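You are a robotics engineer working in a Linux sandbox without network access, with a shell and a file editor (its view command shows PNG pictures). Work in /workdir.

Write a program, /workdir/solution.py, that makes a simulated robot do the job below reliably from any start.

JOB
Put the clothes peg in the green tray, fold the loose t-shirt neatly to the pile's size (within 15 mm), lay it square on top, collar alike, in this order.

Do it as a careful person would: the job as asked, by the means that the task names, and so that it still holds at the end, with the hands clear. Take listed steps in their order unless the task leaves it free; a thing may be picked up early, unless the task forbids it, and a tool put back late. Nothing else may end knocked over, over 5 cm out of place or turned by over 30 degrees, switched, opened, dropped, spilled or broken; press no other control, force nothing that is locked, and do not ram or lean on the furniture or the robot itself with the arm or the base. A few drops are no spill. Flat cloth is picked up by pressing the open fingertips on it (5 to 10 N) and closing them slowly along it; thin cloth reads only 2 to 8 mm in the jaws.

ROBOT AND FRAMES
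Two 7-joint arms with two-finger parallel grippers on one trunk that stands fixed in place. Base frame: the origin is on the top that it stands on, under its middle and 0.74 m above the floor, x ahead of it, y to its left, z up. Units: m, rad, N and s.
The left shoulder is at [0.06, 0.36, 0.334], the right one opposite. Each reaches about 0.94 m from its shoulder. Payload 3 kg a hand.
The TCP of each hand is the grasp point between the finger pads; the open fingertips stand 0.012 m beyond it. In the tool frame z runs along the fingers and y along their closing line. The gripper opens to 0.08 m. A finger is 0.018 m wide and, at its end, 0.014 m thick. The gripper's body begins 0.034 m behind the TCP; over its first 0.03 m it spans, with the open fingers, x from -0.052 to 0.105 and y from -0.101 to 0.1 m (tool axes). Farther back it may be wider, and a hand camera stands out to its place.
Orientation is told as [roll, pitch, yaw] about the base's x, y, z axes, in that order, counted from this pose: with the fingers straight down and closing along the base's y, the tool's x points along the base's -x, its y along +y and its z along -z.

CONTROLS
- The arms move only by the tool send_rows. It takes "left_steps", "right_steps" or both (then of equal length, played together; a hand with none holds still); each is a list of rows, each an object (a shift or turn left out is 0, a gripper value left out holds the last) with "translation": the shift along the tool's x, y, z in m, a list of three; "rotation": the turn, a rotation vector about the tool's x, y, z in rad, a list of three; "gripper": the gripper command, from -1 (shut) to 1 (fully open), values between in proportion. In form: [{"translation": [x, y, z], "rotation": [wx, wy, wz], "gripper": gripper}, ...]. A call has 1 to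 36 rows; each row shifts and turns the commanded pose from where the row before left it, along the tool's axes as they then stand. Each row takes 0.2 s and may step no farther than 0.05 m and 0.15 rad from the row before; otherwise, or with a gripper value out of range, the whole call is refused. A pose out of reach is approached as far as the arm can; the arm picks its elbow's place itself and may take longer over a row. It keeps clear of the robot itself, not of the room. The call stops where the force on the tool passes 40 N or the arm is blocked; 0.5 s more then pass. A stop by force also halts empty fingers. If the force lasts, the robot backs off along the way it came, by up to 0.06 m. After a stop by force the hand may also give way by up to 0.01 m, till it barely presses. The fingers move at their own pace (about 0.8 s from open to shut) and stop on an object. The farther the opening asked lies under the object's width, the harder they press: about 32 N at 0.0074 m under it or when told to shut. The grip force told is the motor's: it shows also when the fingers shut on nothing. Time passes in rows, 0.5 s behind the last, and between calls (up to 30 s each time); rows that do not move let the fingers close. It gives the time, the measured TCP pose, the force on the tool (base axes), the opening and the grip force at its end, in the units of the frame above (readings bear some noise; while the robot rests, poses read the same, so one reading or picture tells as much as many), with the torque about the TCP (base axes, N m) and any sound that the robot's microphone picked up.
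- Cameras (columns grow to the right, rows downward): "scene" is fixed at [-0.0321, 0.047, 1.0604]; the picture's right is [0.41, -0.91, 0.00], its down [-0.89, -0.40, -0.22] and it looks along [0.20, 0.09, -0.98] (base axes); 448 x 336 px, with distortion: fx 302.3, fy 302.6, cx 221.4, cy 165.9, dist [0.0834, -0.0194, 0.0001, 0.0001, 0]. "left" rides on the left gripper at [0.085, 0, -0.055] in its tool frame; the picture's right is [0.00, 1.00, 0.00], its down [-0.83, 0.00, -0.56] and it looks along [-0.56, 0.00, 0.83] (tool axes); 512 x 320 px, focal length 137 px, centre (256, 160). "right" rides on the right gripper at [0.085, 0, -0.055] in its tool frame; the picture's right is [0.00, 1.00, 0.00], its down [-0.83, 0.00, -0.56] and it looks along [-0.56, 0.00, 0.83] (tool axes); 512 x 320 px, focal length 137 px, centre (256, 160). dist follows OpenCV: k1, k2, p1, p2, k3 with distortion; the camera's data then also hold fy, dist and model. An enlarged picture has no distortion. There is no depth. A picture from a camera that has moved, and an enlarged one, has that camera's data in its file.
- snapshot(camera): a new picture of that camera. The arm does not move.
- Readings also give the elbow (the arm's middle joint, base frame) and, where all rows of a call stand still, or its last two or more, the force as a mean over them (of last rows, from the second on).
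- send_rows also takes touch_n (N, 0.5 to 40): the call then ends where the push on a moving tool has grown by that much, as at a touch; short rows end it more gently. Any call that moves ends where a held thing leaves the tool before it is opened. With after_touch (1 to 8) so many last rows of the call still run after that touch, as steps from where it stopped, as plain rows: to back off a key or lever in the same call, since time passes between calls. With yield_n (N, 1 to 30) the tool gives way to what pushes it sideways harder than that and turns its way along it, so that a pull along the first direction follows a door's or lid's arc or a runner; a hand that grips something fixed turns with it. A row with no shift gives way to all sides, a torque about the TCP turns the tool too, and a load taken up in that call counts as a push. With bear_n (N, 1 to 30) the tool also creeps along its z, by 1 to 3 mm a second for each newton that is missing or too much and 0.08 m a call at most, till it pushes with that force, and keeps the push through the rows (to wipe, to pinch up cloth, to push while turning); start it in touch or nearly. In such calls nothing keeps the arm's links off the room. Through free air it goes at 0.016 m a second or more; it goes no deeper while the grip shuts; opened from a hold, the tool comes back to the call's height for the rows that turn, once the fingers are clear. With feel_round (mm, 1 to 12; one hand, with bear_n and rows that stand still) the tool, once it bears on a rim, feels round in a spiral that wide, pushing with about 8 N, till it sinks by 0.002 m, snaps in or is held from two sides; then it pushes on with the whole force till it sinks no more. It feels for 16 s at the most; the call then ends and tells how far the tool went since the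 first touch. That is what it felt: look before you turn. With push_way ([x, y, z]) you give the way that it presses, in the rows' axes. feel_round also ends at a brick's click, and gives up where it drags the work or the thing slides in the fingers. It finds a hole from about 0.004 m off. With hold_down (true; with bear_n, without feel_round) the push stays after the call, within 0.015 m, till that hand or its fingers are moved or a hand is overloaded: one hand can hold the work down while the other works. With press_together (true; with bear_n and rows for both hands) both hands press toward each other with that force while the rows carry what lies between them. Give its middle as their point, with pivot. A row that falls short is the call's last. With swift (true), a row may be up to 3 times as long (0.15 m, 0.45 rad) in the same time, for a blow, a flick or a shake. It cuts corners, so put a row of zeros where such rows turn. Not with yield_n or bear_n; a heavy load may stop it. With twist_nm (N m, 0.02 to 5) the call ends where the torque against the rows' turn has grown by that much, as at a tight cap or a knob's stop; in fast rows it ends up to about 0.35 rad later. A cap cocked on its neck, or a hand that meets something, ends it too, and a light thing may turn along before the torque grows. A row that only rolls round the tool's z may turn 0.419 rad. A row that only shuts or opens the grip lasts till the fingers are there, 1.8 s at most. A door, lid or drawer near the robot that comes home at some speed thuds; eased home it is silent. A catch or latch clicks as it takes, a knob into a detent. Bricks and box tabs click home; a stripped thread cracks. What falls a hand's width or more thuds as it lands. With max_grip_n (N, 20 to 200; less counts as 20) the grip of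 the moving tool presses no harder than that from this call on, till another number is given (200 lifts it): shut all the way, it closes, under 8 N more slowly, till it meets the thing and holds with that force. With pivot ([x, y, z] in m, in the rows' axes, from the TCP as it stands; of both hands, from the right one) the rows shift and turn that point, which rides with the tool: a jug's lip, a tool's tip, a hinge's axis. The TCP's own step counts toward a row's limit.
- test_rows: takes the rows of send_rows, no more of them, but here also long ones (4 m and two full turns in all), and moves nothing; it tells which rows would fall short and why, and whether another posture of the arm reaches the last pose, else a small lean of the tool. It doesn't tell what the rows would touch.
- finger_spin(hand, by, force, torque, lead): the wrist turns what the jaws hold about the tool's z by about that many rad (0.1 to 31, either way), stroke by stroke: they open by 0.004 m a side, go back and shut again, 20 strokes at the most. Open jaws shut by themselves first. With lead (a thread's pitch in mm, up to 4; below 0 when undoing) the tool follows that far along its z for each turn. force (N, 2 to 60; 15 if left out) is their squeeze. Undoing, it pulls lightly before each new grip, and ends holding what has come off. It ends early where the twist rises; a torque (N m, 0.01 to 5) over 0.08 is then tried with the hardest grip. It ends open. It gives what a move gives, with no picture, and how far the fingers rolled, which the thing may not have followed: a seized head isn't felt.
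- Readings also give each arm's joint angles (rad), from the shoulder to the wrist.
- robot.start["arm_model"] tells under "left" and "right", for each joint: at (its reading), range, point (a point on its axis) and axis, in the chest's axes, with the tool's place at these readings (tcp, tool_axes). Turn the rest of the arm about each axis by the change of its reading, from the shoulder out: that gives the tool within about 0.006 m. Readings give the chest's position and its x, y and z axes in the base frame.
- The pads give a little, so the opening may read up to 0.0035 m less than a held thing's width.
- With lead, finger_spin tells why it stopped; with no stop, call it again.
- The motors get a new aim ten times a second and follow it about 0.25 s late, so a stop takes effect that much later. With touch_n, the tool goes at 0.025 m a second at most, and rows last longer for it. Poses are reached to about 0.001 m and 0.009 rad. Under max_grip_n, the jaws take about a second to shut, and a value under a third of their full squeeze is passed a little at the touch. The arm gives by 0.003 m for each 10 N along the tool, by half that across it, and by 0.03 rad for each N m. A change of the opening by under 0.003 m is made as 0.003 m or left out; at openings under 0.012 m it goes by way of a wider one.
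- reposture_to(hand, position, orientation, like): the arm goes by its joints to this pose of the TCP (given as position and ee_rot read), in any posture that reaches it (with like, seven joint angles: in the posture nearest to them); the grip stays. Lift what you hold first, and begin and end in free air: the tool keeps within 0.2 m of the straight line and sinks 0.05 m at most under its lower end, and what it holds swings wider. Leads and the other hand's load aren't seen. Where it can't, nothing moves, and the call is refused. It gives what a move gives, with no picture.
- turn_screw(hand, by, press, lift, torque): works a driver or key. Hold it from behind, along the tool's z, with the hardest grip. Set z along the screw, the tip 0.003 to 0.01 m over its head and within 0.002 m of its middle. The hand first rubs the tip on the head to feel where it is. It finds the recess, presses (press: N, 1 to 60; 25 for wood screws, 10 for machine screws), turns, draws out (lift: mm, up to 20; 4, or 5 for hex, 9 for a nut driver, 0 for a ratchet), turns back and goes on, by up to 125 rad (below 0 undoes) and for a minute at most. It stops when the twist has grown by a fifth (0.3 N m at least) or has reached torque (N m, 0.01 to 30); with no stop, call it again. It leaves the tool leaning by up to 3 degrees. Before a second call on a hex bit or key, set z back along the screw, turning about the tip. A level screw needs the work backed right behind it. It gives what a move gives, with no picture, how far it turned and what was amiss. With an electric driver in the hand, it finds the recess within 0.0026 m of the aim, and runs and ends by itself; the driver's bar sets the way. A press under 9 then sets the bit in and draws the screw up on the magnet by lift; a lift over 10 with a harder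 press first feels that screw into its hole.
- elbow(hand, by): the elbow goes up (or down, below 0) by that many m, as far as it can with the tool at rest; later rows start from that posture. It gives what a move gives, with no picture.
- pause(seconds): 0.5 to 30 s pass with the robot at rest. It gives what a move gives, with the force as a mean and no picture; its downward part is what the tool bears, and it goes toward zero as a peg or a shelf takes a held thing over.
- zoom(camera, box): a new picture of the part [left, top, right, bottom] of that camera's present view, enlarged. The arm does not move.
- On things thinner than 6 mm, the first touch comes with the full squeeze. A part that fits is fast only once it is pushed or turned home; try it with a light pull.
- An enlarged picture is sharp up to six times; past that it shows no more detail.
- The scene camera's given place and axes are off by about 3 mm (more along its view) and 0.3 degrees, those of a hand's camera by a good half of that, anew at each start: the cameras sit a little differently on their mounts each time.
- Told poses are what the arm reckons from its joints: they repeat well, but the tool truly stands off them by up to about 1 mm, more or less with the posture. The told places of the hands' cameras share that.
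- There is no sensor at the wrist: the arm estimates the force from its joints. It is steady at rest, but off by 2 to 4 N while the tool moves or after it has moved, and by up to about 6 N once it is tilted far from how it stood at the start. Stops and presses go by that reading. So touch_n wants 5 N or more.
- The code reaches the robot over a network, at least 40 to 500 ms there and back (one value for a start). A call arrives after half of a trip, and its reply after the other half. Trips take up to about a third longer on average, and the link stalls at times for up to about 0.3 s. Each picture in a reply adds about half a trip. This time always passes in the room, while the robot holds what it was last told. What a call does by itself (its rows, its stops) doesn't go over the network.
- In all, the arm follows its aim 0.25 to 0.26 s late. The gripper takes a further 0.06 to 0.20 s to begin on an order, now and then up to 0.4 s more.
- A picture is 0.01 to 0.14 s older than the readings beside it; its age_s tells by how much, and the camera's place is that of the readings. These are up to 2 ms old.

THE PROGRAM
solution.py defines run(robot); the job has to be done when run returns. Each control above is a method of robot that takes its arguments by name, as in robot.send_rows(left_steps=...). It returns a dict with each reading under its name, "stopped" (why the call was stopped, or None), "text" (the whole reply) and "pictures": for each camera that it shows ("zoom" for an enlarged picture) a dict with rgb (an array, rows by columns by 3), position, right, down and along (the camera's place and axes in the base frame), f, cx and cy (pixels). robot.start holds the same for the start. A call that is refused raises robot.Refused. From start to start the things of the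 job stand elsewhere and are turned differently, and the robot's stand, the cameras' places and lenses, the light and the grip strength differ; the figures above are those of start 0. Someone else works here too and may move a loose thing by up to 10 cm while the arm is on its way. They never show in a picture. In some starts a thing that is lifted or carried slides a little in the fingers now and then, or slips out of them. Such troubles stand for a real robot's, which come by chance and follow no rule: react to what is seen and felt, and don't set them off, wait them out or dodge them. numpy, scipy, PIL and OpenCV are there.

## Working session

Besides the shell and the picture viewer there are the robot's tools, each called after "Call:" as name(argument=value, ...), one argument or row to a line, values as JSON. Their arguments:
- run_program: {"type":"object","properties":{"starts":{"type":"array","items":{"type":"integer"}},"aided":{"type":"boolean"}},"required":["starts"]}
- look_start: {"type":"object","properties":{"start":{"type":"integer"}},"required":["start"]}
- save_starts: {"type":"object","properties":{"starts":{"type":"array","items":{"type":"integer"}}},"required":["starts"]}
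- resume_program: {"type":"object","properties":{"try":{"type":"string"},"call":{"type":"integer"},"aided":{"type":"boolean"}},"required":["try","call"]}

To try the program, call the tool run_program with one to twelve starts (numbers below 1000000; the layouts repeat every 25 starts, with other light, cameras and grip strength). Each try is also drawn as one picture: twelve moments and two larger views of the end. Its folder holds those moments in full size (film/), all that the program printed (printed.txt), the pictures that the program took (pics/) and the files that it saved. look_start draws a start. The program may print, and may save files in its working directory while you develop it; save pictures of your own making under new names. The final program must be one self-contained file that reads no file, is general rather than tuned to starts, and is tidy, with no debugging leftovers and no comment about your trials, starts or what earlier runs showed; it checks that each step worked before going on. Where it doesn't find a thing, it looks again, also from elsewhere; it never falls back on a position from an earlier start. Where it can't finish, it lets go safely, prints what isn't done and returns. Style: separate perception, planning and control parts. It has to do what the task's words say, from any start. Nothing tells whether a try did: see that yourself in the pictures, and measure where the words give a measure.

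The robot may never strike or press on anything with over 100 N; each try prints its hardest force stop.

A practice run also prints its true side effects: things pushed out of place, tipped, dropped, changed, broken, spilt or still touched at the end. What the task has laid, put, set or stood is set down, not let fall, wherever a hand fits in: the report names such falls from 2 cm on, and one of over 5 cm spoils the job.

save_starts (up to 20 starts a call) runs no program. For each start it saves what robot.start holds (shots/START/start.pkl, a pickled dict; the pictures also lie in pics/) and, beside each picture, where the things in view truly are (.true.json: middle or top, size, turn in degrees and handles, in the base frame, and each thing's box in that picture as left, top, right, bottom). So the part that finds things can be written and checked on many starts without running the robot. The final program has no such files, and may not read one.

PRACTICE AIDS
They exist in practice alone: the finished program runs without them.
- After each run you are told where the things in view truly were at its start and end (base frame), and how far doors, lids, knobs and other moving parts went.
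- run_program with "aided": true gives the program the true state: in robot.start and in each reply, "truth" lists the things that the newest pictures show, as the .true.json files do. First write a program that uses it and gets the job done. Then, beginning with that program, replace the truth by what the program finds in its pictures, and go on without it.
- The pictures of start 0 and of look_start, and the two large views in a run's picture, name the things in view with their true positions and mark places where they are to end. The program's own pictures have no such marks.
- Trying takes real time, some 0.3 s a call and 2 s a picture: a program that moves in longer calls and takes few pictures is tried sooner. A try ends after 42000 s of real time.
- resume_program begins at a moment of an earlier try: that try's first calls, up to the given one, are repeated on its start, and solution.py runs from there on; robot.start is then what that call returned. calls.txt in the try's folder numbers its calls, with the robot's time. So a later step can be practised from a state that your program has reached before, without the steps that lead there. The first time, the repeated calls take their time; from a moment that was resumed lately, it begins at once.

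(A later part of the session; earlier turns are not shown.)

```bash
cd /workdir && cat dev/room_truth.py dev/logbot.py dev/explib.py dev/exp.py dev/lib.py
```

```text
import os, sys, time, pickle
sys.path.insert(0,'/workdir/dev')
from truthroom import truth_room
def startno(): return int(os.getcwd().split('start')[-1].split('_')[0])
def runno(): return int(os.getcwd().split('/')[-1].split('_')[0])
class TrueRoom:
    def __init__(s,n):
        r=truth_room(n); s.r=r; a=heading(r['along'])
        s.table=Box(r['along']*(r['s0']+r['s1'])/2+r['back']*(r['front_t']+r['back_t'])/2,a,(r['s1']-r['s0'],r['back_t']-r['front_t']))
        s.pile=Box(r['pile']['centre'][:2],math.radians(r['pile']['yaw']+90),(0.229,0.189),0.042)
        s.tray=Box(r['tray']['centre'][:2],math.radians(r['tray']['yaw']),(0.13,0.10),0.028)
        s.sign=Box(r['sign'],a,(0.21,0.117),0.134)
    def wall_gap(s,p):
        l=s.table.local(p); a=s.table.size[0]/2-0.03-np.abs(l[...,0]); b=s.table.size[1]/2-l[...,1]
        return np.minimum(b+0.095,np.hypot(np.maximum(a,0),np.maximum(b,0))+np.minimum(np.maximum(a,b),0))
    def things(s): return [s.pile,s.tray,s.sign]
def load_arms(n):
    m=pickle.load(open(f'/workdir/shots/{n%25}/start.pkl','rb'))['arm_model']
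    return {h:Arm(h,m[h],np.array([0,0,0.334])) for h in HANDS}


LOG=open('log.txt','w')
def log(*a): print(*a,file=LOG,flush=True)
def cloth(r):
    for t in (r.get('truth') or []):
        if isinstance(t,dict) and t.get('name')=='orange t-shirt': return t
class LogRobot:
    def __init__(s,r): s.r=r; s.start=r.start; s.Refused=r.Refused; s.n=0; s.t=time.time(); s.truth=r.start
    def __getattr__(s,name):
        def call(**k):
            t=time.time(); cpu=t-s.t; s.n+=1
            try: r=getattr(s.r,name)(**k)
            except s.r.Refused as e:
                log(f'#{s.n} {name} REFUSED {str(e)[:300]}'); s.t=time.time(); raise
            s.t=time.time(); n=len(k.get('left_steps') or k.get('right_steps') or [])
            if r.get('truth'): s.truth=r
            log(f'#{s.n} {name} {k.get("hand") or k.get("camera") or n} cpu {cpu:.1f} real {s.t-t:.1f}s t={r.get("time_s")} stop={r.get("stopped")}')
            if 'left_position' in r:
                for h in HANDS:
                    if h==k.get('hand') or h+'_steps' in k or name=='pause': log(f'    {h} p={r.get(h+"_position")} rot={r.get(h+"_ee_rot")} F={r.get(h+"_force")} w={r.get(h+"_gripper_width")} g={r.get(h+"_grasp_force")} J={r[h+"_joint angles"]}')
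            extra=[l for l in r['text'].split('\n') if not l.startswith(('left_','right_','time_s','chest','left joints','right joints','taken','stops so far')) and 'times; it has' not in l]
            if extra: log('    TEXT',' | '.join(extra)[:400])
            c=cloth(r)
            if c and name=='send_rows': log('    cloth',c['own_corners'],'neck',c['neck'],'open',c['lies_open'],'top',c['top_z'])
            return r
        return call


def setup(robot):
    robot=LogRobot(robot); n=startno()
    return robot,Hands(robot,ArmPlanner(load_arms(n),TrueRoom(n)))
def rise(H,hs=HANDS,z=0.2,**k):
    hs=[h for h in hs if H.pose(h)[2]<z-0.03]
    if hs: H.play({h:[raised(H.pose(h),z)] for h in hs},**k)
def look(H,c):
    rise(H); P=H.planner; c=np.array(c)
    H.go_to({'left':P.park('left',c),'right':P.arms['right'].posture(pose(c+0.03*direction(0.6),0.46,0.6,pitch=0.25))})
    H.call('zoom',camera='right',box=[112,10,400,190])
    return cloth(H.call('snapshot',camera='right'))
def full(paths,slack):
    out={}
    for h,p in paths.items():
        a,b=raised(p[0],p[0][2]+0.115),raised(p[-1],p[-1][2]+0.1)
        if len(paths)==2:
            for w,i in ((a,0),(b,-1)):
                d=p[i][:2]-paths[OTHER[h]][i][:2]; w[:2]+=unit(d)*max(0,0.26-np.linalg.norm(d))/2
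        out[h]=[a,*p,b]
    return out,[LOW,*slack,LOW]
def op(H,paths,slack,step=0.035,opening=PINCH_OPENING,release=0.035,hold=False,cuts=(),bear=None,wipe=None):
    paths,slack=full(paths,slack); P=H.planner; hs=list(paths)
    idle={h:P.park(h,paths[hs[0]][1][:2]) for h in HANDS if h not in paths}
    route,spare=P.route(idle,paths,slack); log('route spare',round(spare,3))
    rise(H); H.go_to({**idle,**{h:P.arms[h].posture(route[h][0]) for h in hs}})
    for h in hs: route[h][:,5]+=2*math.pi*round((H.pose(h)[5]-route[h][0,5])/2/math.pi)
    if not (H.play({h:[raised(route[h][1],route[h][1,2]+0.04)] for h in hs},opening=opening) and H.play({h:[route[h][1]] for h in hs},step=0.015)): raise Trouble('approach')
    if bear: H.call('send_rows',**{h+'_steps':[{'gripper':2*w/0.08-1} for w in np.linspace(opening,0,6)[[0,0,1,2,3,4,5,5]]] for h in hs},bear_n=bear)
    else: log('held',H.pinch(hs))
    b=[2,*[c+1 for c in cuts],len(slack)-1]
    for i,j in zip(b,b[1:]):
        ok=H.move({h:route[h][i:j] for h in hs},slack[i:j],step=step); log('ok',ok)
        if not ok: raise Trouble('short')
        if j<len(slack)-1: H.call('snapshot',camera='scene')
    if not hold:
        H.set_opening(hs,release); w=np.r_[wipe if wipe is not None else (0,0),0,0,0,0]
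        if wipe is not None: H.play({h:[H.pose(h)+w] for h in hs},step=0.015)
        H.play({h:[raised(H.pose(h),H.pose(h)[2]+0.04),route[h][-1]+w] for h in hs})
def op2(H,a,b,slack,**k):
    o=[{'left':a,'right':b},{'left':b,'right':a}]; s=[H.planner.route({},*full(p,slack))[1] for p in o]; log('assign',s)
    op(H,o[int(np.argmax(s))],slack,**k)
def fold_path(g,p0,n,yaw,k=0.0,zend=0.028,hs=0.85,zp=0.015):
    d=(np.array(g)-p0)@n; foot=g-d*n; e=d-k
    return [pose(g,zp,yaw),pose(foot+0.7*d*n,0.015+0.6*d*hs+0.005,yaw),pose(foot,0.022+d*hs,yaw),pose(foot-0.7*e*n,0.022+0.55*d*hs,yaw),pose(foot-e*n,zend,yaw)]
FOLD=[PINCHING,LOW,LOW,LOW,SETTING_DOWN]
def look2(H,c,hand,yaw=None):
    rise(H); P=H.planner; c=np.array(c); yaw=heading(c-SHOULDER[hand]) if yaw is None else yaw
    H.go_to({OTHER[hand]:P.park(OTHER[hand],c),hand:P.arms[hand].posture(pose(c+0.03*direction(yaw),0.46,yaw,pitch=0.25))})
    H.call('zoom',camera=hand,box=[112,10,400,190])
    return cloth(H.call('snapshot',camera=hand))
def run(robot):
    robot,H=setup(robot); A=np.array; P=H.planner; R=P.room
    for goal in (1.3,-0.8,-2.9):
        paths={}
        for h in HANDS:
            p=H.pose(h); p[5]-=P.arms[h].sense*(goal-H.joints()[h][6]); paths[h]=[p]
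        H.play(paths)
        for h in HANDS: H.call('snapshot',camera=h)
    H.play({h:[np.r_[H.pose(h)[:5],0]] for h in HANDS})
    for name,c,z in (('pile',R.pile.centre,0.36),('tray',R.tray.centre,0.3),('peg',A(R.r['peg']['centre'][:2]),0.3),('heap',A(R.r['heap']['centre'][:2]),0.46)):
        h,q=P.viewpoint(c,z)
        try:
            H.go_to({OTHER[h]:P.park(OTHER[h],c),h:q})
        except Trouble as e: log('TROUBLE',name,e); print('TROUBLE',name); continue
        H.call('zoom',camera=h,box=[112,10,400,190]); log('LOOK',name,robot.n)
        if name=='heap': H.call('snapshot',camera=h)
import sys,time; sys.path.insert(0,'/workdir/dev')
exec(open('/workdir/src/10_geom.py').read()+open('/workdir/src/20_see.py').read()+open('/workdir/src/40_arm.py').read()+open('/workdir/src/60_control.py').read()+open('/workdir/dev/room_truth.py').read())
from util import topview,loadpic,grid,pickle,json
import glob,re
def surveys():
    for d in sorted(glob.glob('/workdir/runs/029_*')+glob.glob('/workdir/runs/030_*')):
        n=int(d.split('start')[-1]); f=sorted(glob.glob(d+'/pics/*.png'))
        looks=dict(zip(('pile','tray','peg','heap'),[loadpic(x) for x in f if 'zoom' in x]))
        yield n,[loadpic(x) for x in f if int(x.split('/')[-1][:3])<10],looks
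```

```bash
cd /workdir && cat dev/search.py dev/t6.py dev/util.py dev/tv.py dev/fake.py dev/truthroom.py; ls runs | tr '\n' ' '; ls old
```

```text
from lib import *
OUT=np.array([(0,0.159),(0.125,0.159),(0.25,0.159),(0.25,0.2),(0.33,0.24),(0.385,0.15),(0.43,0.053)]); OUT=np.r_[OUT,OUT[::-1]*[1,-1]]
def ease(room,h,p):
    r=dist(p,SHOULDER[h])
    return np.min([r-0.2,0.8-r,dist(p,SHOULDER[OTHER[h]])-0.2,dist(p,POST_FOOT)-0.125,room.sign.gap(p)-0.1,room.wall_gap(p)-0.11,p[...,0]-0.04],0)
def seg(p,a,b):
    d=b-a; t=np.clip(((p-a)*d).sum(-1)/(d*d).sum(-1),0,1); return dist(p,a+t[...,None]*d), (left_of(d)*(p-a)).sum(-1)
def pair(room,l,r):
    a,sa=seg(l,SHOULDER['right'],r); b,sb=seg(r,SHOULDER['left'],l)
    gap=np.where((sa<0)&(sb>0),-1,1)*np.minimum(a,b)
    return np.min([ease(room,'left',l),ease(room,'right',r),(gap-0.03)/2],0)
def search(room,side):
    xs,ys,an=np.meshgrid(np.arange(0.1,0.6,0.01),np.arange(-0.3,0.35,0.01),np.radians(np.arange(0,360,5)),indexing='ij')
    c=np.stack([xs,ys],-1).reshape(-1,2); an=an.ravel()
    k=room.table.gap(c)<-0.12; c,an=c[k],an[k]; u=direction(an); v=left_of(u)
    at=lambda a,b:c+(a-0.215)*u+b*v
    two=lambda a,b:pair(room,at(a,side*b),at(a,-side*b))
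    S={}
    S['B']=np.minimum(two(0.017,0.149),two(0.4,0.149)+0.03)
    for s in (1,-1):
        g1,g2,e1,e2=at(0.017,s*0.149),at(0.3,s*0.205),at(0.017,s*0.04),at(0.3,-s*0.015)
        S['D%d'%s]=np.maximum(np.minimum(pair(room,g1,g2),pair(room,e1,e2)),np.minimum(pair(room,g2,g1),pair(room,e2,e1)))
        S['tab%d'%s]=np.min([-room.table.gap(g)-0.005 for g in (g1,g2,at(0.385,s*0.074))],0)
    e=lambda sd:np.minimum(pair(room,at(0.385,sd*0.074),at(0.385,-sd*0.074)),pair(room,at(0.04,sd*0.074),at(0.04,-sd*0.074)))
    S['E']=np.maximum(e(1),e(-1))
    S['T']=two(0.22,0.08)
    pts=np.stack([at(*o) for o in OUT],1)
    S['tray']=room.tray.gap(pts).min(1)+0.005
    S['base']=np.min([dist(pts,SHOULDER[h]).min(1)-0.085 for h in HANDS]+[dist(pts,POST_FOOT).min(1)-0.045],0)
    sc=np.min(list(S.values()),0); i=np.argmax(sc+0.05*np.mean(np.minimum(list(S.values()),0.06),0))
    return sc[i],c[i],an[i],pts[i],{k:round(float(x[i]),3) for k,x in S.items()}
if __name__=='__main__':
  ims=[]
  for n in range(25):
    room=TrueRoom(n)
    im=np.zeros((300,360,3),'u1'); px=lambda p:(int((0.72-p[1])/0.004),int((0.9-p[0])/0.004))
    for b in (room.pile,room.tray,room.sign,room.table): cv2.polylines(im,[np.array([px(c) for c in b.corners()])],True,(255,255,255),1)
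    for c,r in ((POST_FOOT,0.045),(SHOULDER['left'],0.085),(SHOULDER['right'],0.085)): cv2.circle(im,px(c),int(r/0.004),(255,255,255),1)
    for side,col in ((1,(0,255,0)),(-1,(0,100,255))):
        sc,c,an,pts,S=search(room,side); print(n,side,round(sc,3),c.round(2),'h',round(math.degrees(an)+180)%360,{k:v for k,v in S.items() if v<sc+0.008})
        cv2.polylines(im,[np.array([px(c) for c in pts])],True,col,1)
    cv2.putText(im,str(n),(5,20),0,0.6,(255,255,0)); ims.append(im)
  cv2.imwrite('/workdir/dev/a.png',grid(ims,5))
from lib import *
for n in (1,4,5,15,21,23,24,6,8,14):
    room=TrueRoom(n); P=ArmPlanner(load_arms(n),room); home=room.pile.centre.copy(); al,bk=room.r['along'],room.r['back']
    side=1 if home[1]>0 else -1
    print('layout',n,'home',(home@al).round(2),(home@bk).round(2),'tray',(room.tray.centre@al).round(2),(room.tray.centre@bk).round(2))
    for dt in ((0,0.05,0.1) if side<0 else (0,)):
        row=[]
        for s in (0.5,0.55,0.6,0.65,0.7,0.75):
            c=al*s+bk*(home@bk+dt); room.pile.centre=c; u=direction(room.pile.angle); v=left_of(u)
            paths={h:[pose(c+a*u-side*sg*0.08*v,z,room.pile.angle+math.pi/2) for a,z in ((0.1,0.32),(0.085,0.27),(-0.02,0.2),(-0.09,0.075))] for h,sg in (('left',1),('right',-1))}
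            _,sp=P.route({},paths,[(0.35,0.7,0.5)]*3+[(0.3,0.7,0.35)])
            row.append('%6.3f%s'%(sp,'*' if room.tray.gap(room.pile.world(np.stack(np.meshgrid(*[np.linspace(-.5,.5,7)]*2),-1)*room.pile.size)).min()<0.005 else ' '))
        print('  dt',dt,*row)
import pickle, numpy as np, cv2, json
def project(p, P):
    P=np.asarray(P,float)
    d=P-np.asarray(p['position'])
    z=d@np.asarray(p['along']); x=d@np.asarray(p['right'])/z; y=d@np.asarray(p['down'])/z
    if p.get('dist') is not None:
        k1,k2,p1,p2,k3=p['dist']; r2=x*x+y*y; s=1+k1*r2+k2*r2*r2+k3*r2**3
        x,y=x*s+2*p1*x*y+p2*(r2+2*x*x), y*s+p1*(r2+2*y*y)+2*p2*x*y
        z=np.where(r2>2.0,-1,z)
    u=p['cx']+p['f']*x; v=p['cy']+p.get('fy',p['f'])*y
    return np.where(z>0,u,-1e4),np.where(z>0,v,-1e4)
def topview(p,x0=-0.4,x1=1.0,y0=-0.9,y1=0.9,res=0.002,z=0):
    xs=np.arange(x1,x0,-res); ys=np.arange(y1,y0,-res)
    X,Y=np.meshgrid(xs,ys,indexing='ij')
    u,v=project(p,np.stack([X,Y,np.full_like(X,z)],-1))
    return cv2.remap(p['rgb'],u.astype('f4'),v.astype('f4'),cv2.INTER_CUBIC)
def loadpic(path):
    p=json.load(open(path.replace('.png','.json'))); p['rgb']=cv2.imread(path)[:,:,::-1].copy(); return p
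def grid(ims,n):
    h=max(i.shape[0] for i in ims); w=max(i.shape[1] for i in ims)
    ims=[np.pad(i,((0,h-i.shape[0]),(0,w-i.shape[1]),(0,0))) for i in ims]
    ims=ims+[np.zeros_like(ims[0])]*((-len(ims))%n)
    return np.vstack([np.hstack(ims[i:i+n]) for i in range(0,len(ims),n)])
import sys,os; sys.path.insert(0,'/workdir/dev')
from util import *
cx,cy,half=map(float,sys.argv[1:4]); N=int(sys.argv[4]); ims=[]; res=2*half/N
for f in sys.argv[5:]:
    p=loadpic(f); im=topview(p,cx-half,cx+half,cy-half,cy+half,res,float(os.environ.get("Z",0.004)))[:,:,::-1].copy()
    for g in np.arange(-1,1,0.05):
        r=int((cx+half-g)/res); c=int((cy+half-g)/res)
        if 0<r<N: cv2.line(im,(0,r),(8,r),(255,0,0),1); cv2.putText(im,'%.2f'%g,(10,r+4),0,0.35,(255,0,0),1)
        if 0<c<N: cv2.line(im,(c,0),(c,8),(255,0,0),1); cv2.putText(im,'%.2f'%g,(c-12,20),0,0.35,(255,0,0),1)
        for h in np.arange(-1,1,0.05): cv2.circle(im,(int((cy+half-h)/res),r),1,(255,0,0),-1)
    ims.append(im)
cv2.imwrite('/workdir/dev/a.png',grid(ims,min(len(ims),max(1,1600//N))))
import os,sys,pickle
def fake_run(start,truth,state=None):
    os.makedirs(f'/tmp/999_start{start}',exist_ok=True); os.chdir(f'/tmp/999_start{start}')
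    g={}; exec(open('/workdir/solution.py').read(),g); np=g['np']
    S=pickle.load(open(f'/workdir/shots/{start%25}/start.pkl','rb'))
    arms={h:g['Arm'](h,S['arm_model'][h],np.array([0,0,0.334])) for h in g['HANDS']}
    class R:
        class Refused(Exception): pass
        def __init__(s):
            s.q={h:np.array(state[h] if state else S[h+'_joint angles']) for h in arms}; s.start=s.rep()
        def rep(s):
            r=dict(text='',stopped=None,truth=[dict(name='orange t-shirt',lies_open=0,top_z=0,**truth)])
            for h in arms:
                _,_,p,A=arms[h].forward(s.q[h]); r[h+'_position']=p.round(4); r[h+'_ee_rot']=g['Rotation'].from_matrix(A@g['FINGERS_DOWN']).as_euler('xyz').round(3); r[h+'_joint angles']=s.q[h].round(3); r[h+'_force']=[0,0,0]; r[h+'_gripper_width']=0.003; r[h+'_grasp_force']=30
            return r
        def send_rows(s,**k):
            for h in arms:
                _,_,p,A=arms[h].forward(s.q[h])
                for row in k.get(h+'_steps',[]):
                    assert np.linalg.norm(row.get('rotation',[0]))<=0.15 and np.linalg.norm(row.get('translation',[0]))<=0.05
                    p=p+A@np.array(row.get('translation',[0,0,0])); A=A@g['Rotation'].from_rotvec(row.get('rotation',[0,0,0])).as_matrix(); s.q[h]=arms[h].follow(s.q[h],p,A)
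            return s.rep()
        def reposture_to(s,hand,position,orientation,like): s.q[hand]=np.array(like); return s.rep()
        def snapshot(s,**k): return s.rep()
        zoom=pause=snapshot
    import traceback
    try: g['run'](R())
    except Exception as e: traceback.print_exc()
    print(''.join(l for l in open('log.txt') if not l.startswith(' ')))
import json, numpy as np
def truth_room(s):
    t=json.load(open(f'/workdir/shots/{s%25}/pics/000_scene.true.json'))['things']
    for c in ('left','right'):
        t+=json.load(open(f'/workdir/shots/{s%25}/pics/000_{c}.true.json'))['things']
    g=lambda n:[x for x in t if x['name']==n and 'centre' in x]
    pile=max(g('folded orange t-shirt'),key=lambda x:x['centre'][2])
    if s%25==5: sign=dict(centre=[-0.015,0.63,0],yaw=90)
    elif s%25==15: sign=None
    else: sign=g('price sign')[0]
    if sign is None: sign=g('price sign')[0] if g('price sign') else dict(centre=[0.833,-0.326,0],yaw=-45)
    a=np.radians(sign['yaw']); along=np.array([np.cos(a),np.sin(a)]); back=np.array([-along[1],along[0]])
    c=np.array(sign['centre'][:2])
    return dict(along=along,back=back,front_t=c@back-0.635,back_t=c@back+0.12,s0=c@along+0.36-1.45,s1=c@along+0.36,
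        sign=c,pile=pile,tray=g('green tray')[0],peg=g('clothes peg')[0],heap=g('orange t-shirt')[0])
if __name__=='__main__':
    for s in range(25):
        r=truth_room(s); f=lambda x:np.round([np.array(x['centre'][:2])@r['along'],np.array(x['centre'][:2])@r['back']],2)
        print(s,r['along'].round(2),'front %.3f back %.3f'%(r['front_t'],r['back_t']),'pile',f(r['pile']),round(r['pile']['yaw']-np.degrees(np.arctan2(*r['along'][::-1]))),'tray',f(r['tray']),'heap',f(r['heap']))
002_start1 004_start0 005_start1 005_start21 005_start4 005_start5 006_start5 007_start105 007_start130 007_start155 007_start180 007_start30 007_start5 007_start55 007_start80 008_start105 008_start130 008_start155 008_start180 008_start30 008_start5 008_start55 008_start80 009_start55 010_start55 011_start55 012_start55 013_start0 013_start1 013_start5 014_start55 015_start55 016_start55 017_start55 018_start55 019_start55 020_start55 021_start55 022_start55 023_start55 024_start55 025_start55 026_start55 027_start55 028_start55 029_start200 029_start201 029_start202 029_start203 029_start204 029_start205 029_start206 029_start207 029_start208 029_start209 029_start210 029_start211 030_start212 030_start213 030_start214 030_start215 030_start216 030_start217 030_start218 030_start219 030_start220 030_start221 030_start223 030_start224 10_geom.py
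40_arm.py
exp028.py
mini.py
```

View /workdir/start0/pics/000_scene.png

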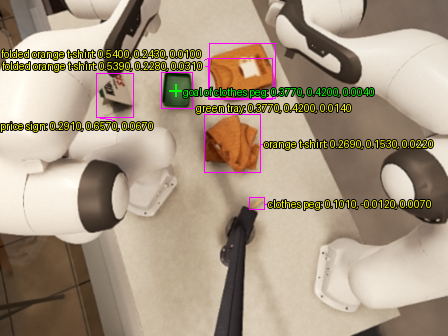

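```bash
cd /workdir && for d in runs/0{08,09,1,2}*; do echo $d $(ls $d/pics/*.png 2>/dev/null | xargs -n1 basename | grep -v '^000' | tr '\n' ' '); done | grep -v '029_' ; cat old/exp028.py
```

```text
runs/008_start130 010_zoom.png 011_scene.png 031_right.png 032_zoom.png 033_scene.png 034_zoom.png 035_zoom.png 036_zoom.png 037_zoom.png
runs/008_start180 010_zoom.png 011_scene.png
runs/008_start5 008_zoom.png 009_scene.png 021_right.png 022_zoom.png 023_scene.png 024_zoom.png 025_zoom.png 026_zoom.png 027_zoom.png
runs/008_start80 009_zoom.png 010_scene.png
runs/009_start55 026_scene.png
runs/010_start55 026_scene.png 038_zoom.png 039_scene.png
runs/011_start55 026_scene.png 036_zoom.png 038_scene.png
runs/012_start55 026_scene.png
runs/013_start0 003_right.png 006_right.png 008_right.png 010_right.png 013_right.png
runs/013_start1 003_left.png 006_left.png 008_left.png 011_left.png 013_left.png
runs/013_start5 003_right.png 006_right.png 009_right.png 011_right.png 013_right.png
runs/014_start55 026_scene.png 036_scene.png 037_left.png 046_zoom.png 047_right.png
runs/015_start55 056_left.png 063_zoom.png 064_right.png 074_left.png 080_zoom.png 081_right.png
runs/016_start55 048_scene.png 057_scene.png 058_left.png 061_left.png 067_zoom.png 068_right.png
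runs/017_start55
runs/018_start55
runs/019_start55 098_zoom.png 099_right.png
runs/020_start55 109_scene.png 111_scene.png 113_scene.png 119_zoom.png 120_left.png
runs/021_start55 048_scene.png 057_scene.png 068_zoom.png 069_right.png
runs/022_start55 071_right.png 080_scene.png 090_zoom.png 091_right.png
runs/023_start55 107_zoom.png 108_right.png 124_zoom.png 125_right.png
runs/024_start55 140_zoom.png 141_right.png
runs/025_start55 151_scene.png 157_zoom.png 158_left.png
runs/026_start55 152_scene.png 154_scene.png 160_zoom.png 161_left.png
runs/027_start55 153_scene.png 155_scene.png 161_zoom.png 162_left.png
runs/028_start55 150_scene.png 158_scene.png 160_scene.png 166_zoom.png 167_left.png
def run(robot):
    robot,H=setup(robot); A=np.array; P=H.planner
    y=1.57
    path=[pose((0.468,0.635),0.13,y),pose((0.468,0.635),0.017,y),pose((0.468,0.365),0.017,y),pose((0.468,0.38),0.017,y),pose((0.468,0.38),0.2,y)]
    H.go_to({'left':P.arms['left'].posture(path[0])})
    H.play({'left':path[1:2]},opening=0.08,step=0.03)
    H.play({'left':path[2:3]},step=0.02)
    H.play({'left':path[3:]})
    r=H.call('snapshot',camera='scene')
    piles=[t for t in r['truth'] if isinstance(t,dict) and 'folded' in t.get('name','')]; log(piles)
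    pc=A(max(piles,key=lambda t:t['centre'][2])['centre'][:2]); P.room.pile.centre=pc
    paths={}
    for h,g,sg in (('left',A([0.394,0.098]),1),('right',A([0.397,-0.062]),-1)):
        yy=pc[1]+sg*0.08
        paths[h]=[pose(g,0.018,y),pose(g+[0.03,0],0.12,y),pose(g+[0.12,0],0.25,y),pose(g+[0.17,0],0.32,y),pose((pc[0]+0.10,yy),0.32,y),pose((pc[0]+0.085,yy),0.27,y),pose((pc[0]-0.02,yy),0.2,y),pose((pc[0]-0.10,yy),0.075,y)]
    op(H,paths,[PINCHING,LOW,LOW,LOW,LOW,LOW,LOW,SETTING_DOWN],opening=0.03,release=0.025,step=0.03,cuts=[4,6])
    look2(H,pc,'left')basename: missing operand
Try 'basename --help' for more information.
basename: missing operand
Try 'basename --help' for more information.
```

```bash
cd /workdir && python dev/tv.py 0.36 0.0 0.36 400 runs/010_start55/pics/038_zoom.png runs/011_start55/pics/036_zoom.png runs/014_start55/pics/046_zoom.png runs/015_start55/pics/063_zoom.png runs/015_start55/pics/080_zoom.png runs/016_start55/pics/067_zoom.png runs/019_start55/pics/098_zoom.png runs/021_start55/pics/068_zoom.png runs/022_start55/pics/090_zoom.png runs/023_start55/pics/107_zoom.png runs/023_start55/pics/124_zoom.png runs/024_start55/pics/140_zoom.png; ls runs/028_start55 runs/024_start55; cat runs/028_start55/calls.txt | head -170 | cut -c1-100 | awk 'NR%6==0'
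```

```text
runs/024_start55:
calls.txt
film
film.png
log.txt
pics
printed.txt
solution.py

runs/028_start55:
calls.txt
film
film.png
log.txt
pics
printed.txt
solution.py
6 22.2 s zoom
12 35.2 s send_rows
18 51.2 s snapshot
24 68.7 s send_rows
30 80.1 s reposture_to
36 94.0 s send_rows
42 113.5 s send_rows
48 125.1 s reposture_to
54 138.0 s send_rows
60 153.1 s send_rows
66 170.0 s send_rows
72 184.3 s send_rows
78 197.8 s reposture_to
84 215.6 s send_rows
90 228.8 s reposture_to
96 246.7 s send_rows
102 257.3 s reposture_to
108 268.2 s send_rows
114 280.8 s send_rows
120 298.0 s send_rows
126 308.1 s snapshot
```

View /workdir/dev/a.png

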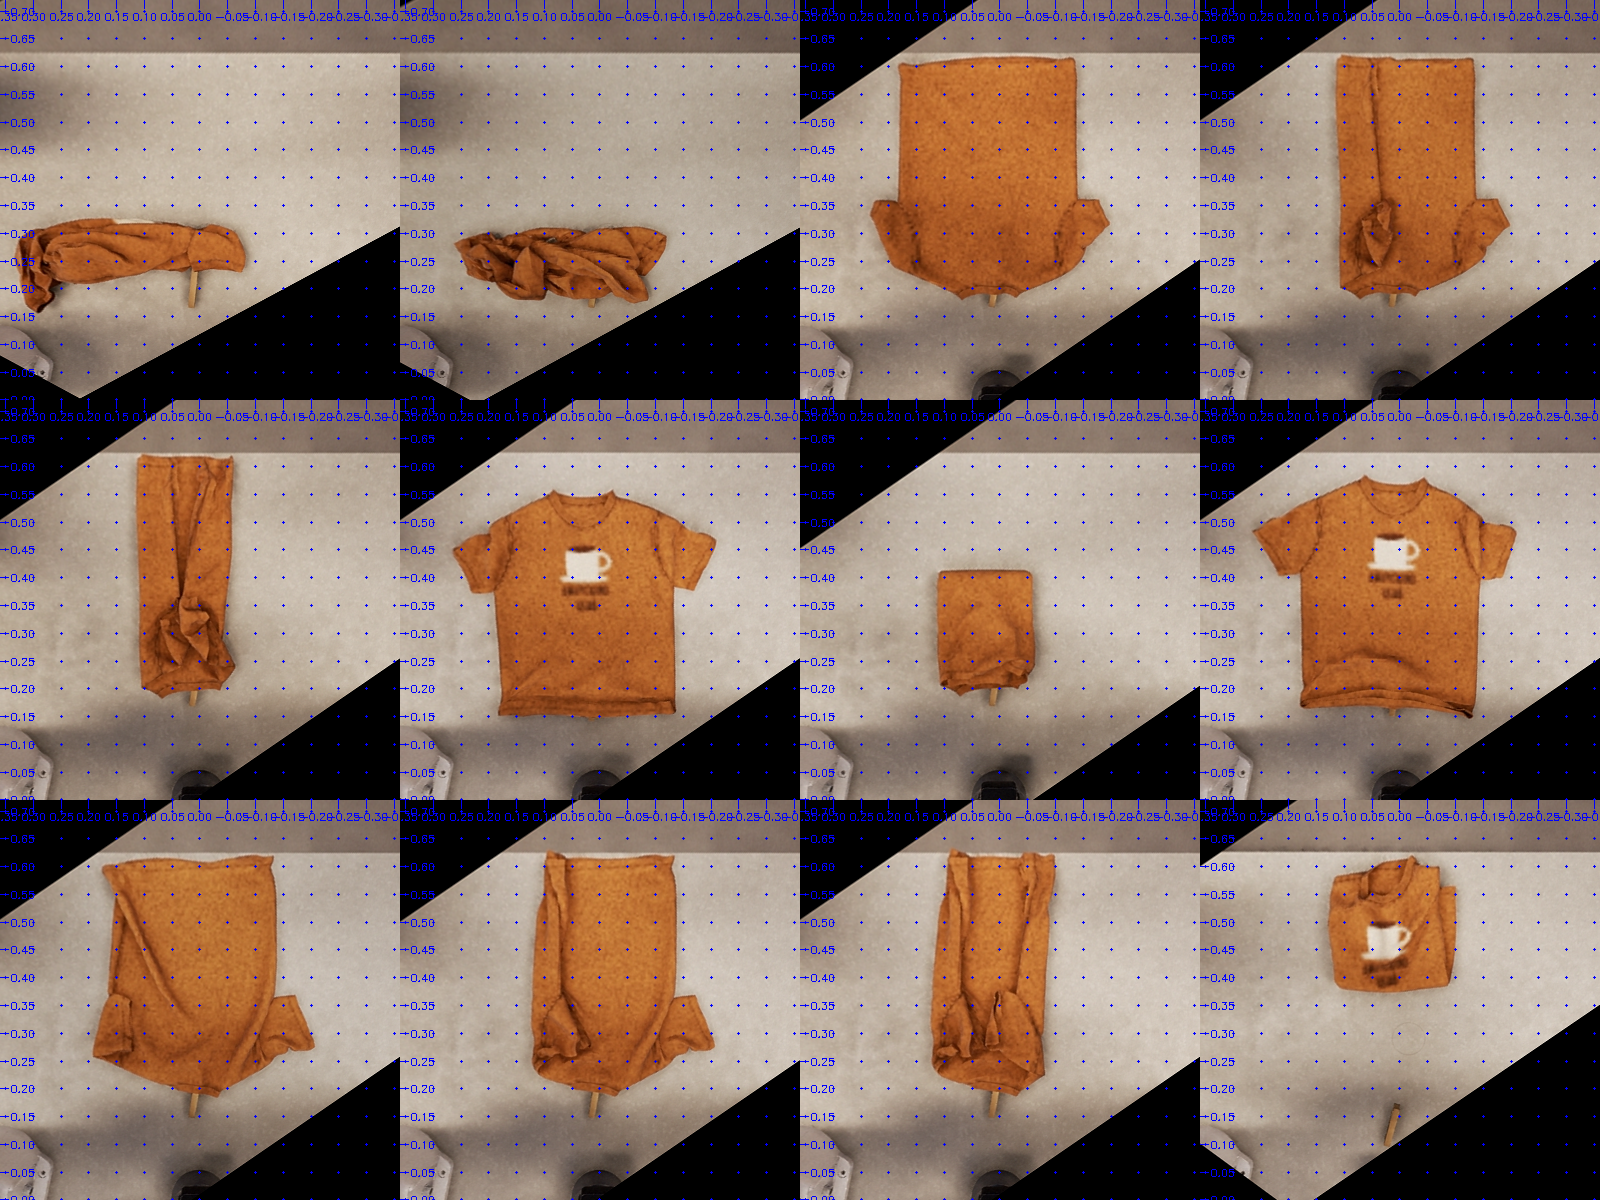

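```bash
cd /workdir && python dev/tv.py 0.4 0.1 0.4 400 runs/008_start130/pics/010_zoom.png runs/008_start130/pics/032_zoom.png runs/008_start130/pics/031_right.png runs/008_start5/pics/008_zoom.png runs/008_start5/pics/022_zoom.png runs/008_start5/pics/021_right.png runs/008_start80/pics/009_zoom.png runs/008_start180/pics/010_zoom.png runs/025_start55/pics/157_zoom.png runs/026_start55/pics/160_zoom.png runs/027_start55/pics/161_zoom.png runs/028_start55/pics/166_zoom.png; cat runs/008_start130/solution.py | tail -60; cat runs/014_start55/solution.py | tail -22
```

```text
                g=grip.get(h) if isinstance(grip,dict) else grip
                if g is not None: row['gripper']=G(g)
                rows[h].append(row); p,R=P.position,Q
                q=s.arms[h].follow(q,p,R); B,_=s.arms[h].balls(q)
                worst=min(worst,(s.room['back_t']+0.095-B[:,:2]@s.room['back']-BALL_RADII).min())
            log('   wall',h,round(worst,3),'pred',q.round(2))
            if worst<-0.02: raise Trouble('wall')
        for i in range(0,len(rows[h]),36):
            r=s.call('send_rows',**{h+'_steps':v[i:i+36] for h,v in rows.items()},**k)
            if r['stopped']: break
        return r
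    def upright(s,h,P):
        s.call('reposture_to',hand=h,position=P.position.tolist(),orientation=Rotation.from_matrix(P.axes(h)@FINGERS_DOWN).as_euler('xyz').tolist(),like=s.arms[h].elbow_up(P).tolist())
    def pinch(s,hs,w,n=4,f=7):
        rows=[{'gripper':G(w)}]*2+[{'gripper':G(w*(1-i/n))} for i in range(1,n+1)]
        return s.call('send_rows',**{h+'_steps':rows for h in hs},bear_n=f)
    def pinch_pos(s,hs,w,n=4):
        rows=[{'gripper':G(w*(1-i/n))} for i in range(1,n+1)]+[{'gripper':-1}]
        return s.call('send_rows',**{h+'_steps':rows for h in hs})
    def grip(s,hs,w): return s.call('send_rows',**{h+'_steps':[{'gripper':G(w)}] for h in hs})
def from0(t,xy):
    c=np.array(t['centre'])[:2]; a=heading(np.array(t['own_corners'][3])[:2]-c); c0=np.array([0.269,0.153]); a0=np.arctan2(0.043-0.153,0.214-0.269)
    return c+turn_2d(a-a0)@(np.array(xy)-c0)
def near_yaw(y,ref): return ref+wrap(y-ref,np.pi)
def run(robot):
    b=Bot(robot); s=startno(); v=s//25; t=cloth(robot.start); P=Pose
    q=from0(t,(0.232,0.045)); d=from0(t,(0.22,0.032))-q
    yaw=near_yaw(heading(d)+(np.pi/2 if v%2 else 0),azimuth('left',q)-0.3)
    b.upright('right',P([0.52,-0.3,0.35],0.5))
    b.go({'left':[P([*q,0.15],yaw),P([*q,0.02],yaw)]},grip=0.035)
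    if v<4: b.pinch(['left'],0.035)
    else:
        b.go({'left':[P([*q,0.0150],yaw)]}); b.pinch_pos(['left'],0.035)
    X=0.42
    b.go({'left':[P([*q,0.35],yaw),P([X,0.0,0.58],yaw),P([X,-0.02,0.52],yaw),P([X,0.30,0.22],yaw)]},step=0.04)
    b.go({'right':[P([X,0.02,0.30],1.57)]},grip=0.035)
    b.call('zoom',camera='right',box=[128,0,384,160]); r=b.call('snapshot',camera='scene')
    oc=np.array(cloth(r)['own_corners']); g=oc[2,:2]+[0,0.004]
    yr=1.57 if v%2 else 0
    b.go({'right':[P([*g,0.10],yr),P([*g,0.021],yr)]})
    if v<4: b.pinch(['right'],0.035)
    else:
        b.go({'right':[P([*g,0.0150],yr)]}); b.pinch_pos(['right'],0.035)
    yl=near_yaw(1.57 if v%2 else 0,yaw)
    away=(v//2)%2==0
    x0=0.26 if away else 0.50
    b.go({'right':[P([*g,0.25],yr),P([x0,-0.2,0.44],yr)],'left':[P([X,0.26,0.3],yl),P([x0,0.24,0.44],yl)]})
    f0=None
    for i in range(7):
        r=b.go({'right':[P([x0,-0.2-0.0075*(i+1),0.44],yr)]*2,'left':[P([x0,0.24+0.0075*(i+1),0.44],yl)]*2})
        f=(r['right_force'][1]-r['left_force'][1])/2; log('SEP',r['left_position'][1]-r['right_position'][1],f)
        f0=f if f0 is None else f0
        if f>f0+1.5: break
    y1,y2=r['left_position'][1]-0.005,r['right_position'][1]+0.005
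    pts=[(0.16,0.42),(0.16,0.33),(0.50,0.07),(0.55,0.025)] if away else [(0.60,0.42),(0.60,0.33),(0.26,0.07),(0.21,0.025)]
    b.go({'right':[P([x,y2,z],yr) for x,z in pts],'left':[P([x,y1,z],yl) for x,z in pts]},step=0.03)
    b.grip(HANDS,0.04); x=pts[-1][0]
    b.go({'right':[P([x,y2,0.15],yr),P([0.38,0.02,0.42],0.5)],'left':[P([x,y1,0.15],yl),P([0.45,0.55,0.3],yl)]},grip={'right':0.08})
    b.call('snapshot',camera='right'); b.call('zoom',camera='right',box=[96,0,416,200]); b.call('snapshot',camera='scene')
    for box in ([128,0,256,80],[256,0,384,80],[128,80,256,160],[256,80,384,160]): b.call('zoom',camera='right',box=box)
    try: H.go_to(hov)
    except Trouble:
        H.go_to({'left':pose((0.45,0.62),0.3,0.5),'right':pose((0.45,-0.5),0.3,0.)}); H.go_to(hov)
    for h in hs: route[h][:,5]+=2*math.pi*round((H.pose(h)[5]-route[h][0,5])/2/math.pi)
    H.play({h:[raised(route[h][0],0.05)] for h in hs},opening=opening); H.play({h:[route[h][0]] for h in hs},step=0.015)
    log('held',H.pinch(hs))
    b=[1,*cuts,len(slack)]
    for i,j in zip(b,b[1:]):
        ok=H.move({h:route[h][i:j] for h in hs},slack[i:j],step=step); log('ok',ok)
        if not ok: raise Trouble('short')
        if j<len(slack): H.call('snapshot',camera='scene'); H.call('snapshot',camera=hs[0])
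    if not hold: H.set_opening(hs,release); rise(H)
def run(robot):
    robot,H=setup(robot)
    t=cloth(H.call('snapshot',camera='scene')); oc=np.array(t['own_corners'])[:,:2]
    hl,hr=(oc[0],oc[1]) if oc[0,1]>oc[1,1] else (oc[1],oc[0])
    u=unit(hl-hr); n=left_of(u)
    gl,gr=hl-0.017*u+0.015*n,hr+0.017*u+0.015*n
    y=heading(u); h=dist(gl,gr)/2-0.003
    pts=[(0.42,0.25),(0.30,0.47),(0.14,0.47),(0.14,0.44),(0.50,0.10),(0.59,0.025)]
    op(H,{'left':[pose(gl,0.015,y)]+[pose((x,h+0.02),z,1.57) for x,z in pts],'right':[pose(gr,0.015,y)]+[pose((x,-h+0.02),z,1.57) for x,z in pts]},[PINCHING,ALOFT,ALOFT,ALOFT,ALOFT,LOW,SETTING_DOWN],cuts=[4])
    look(H,(0.38,0.02))
```

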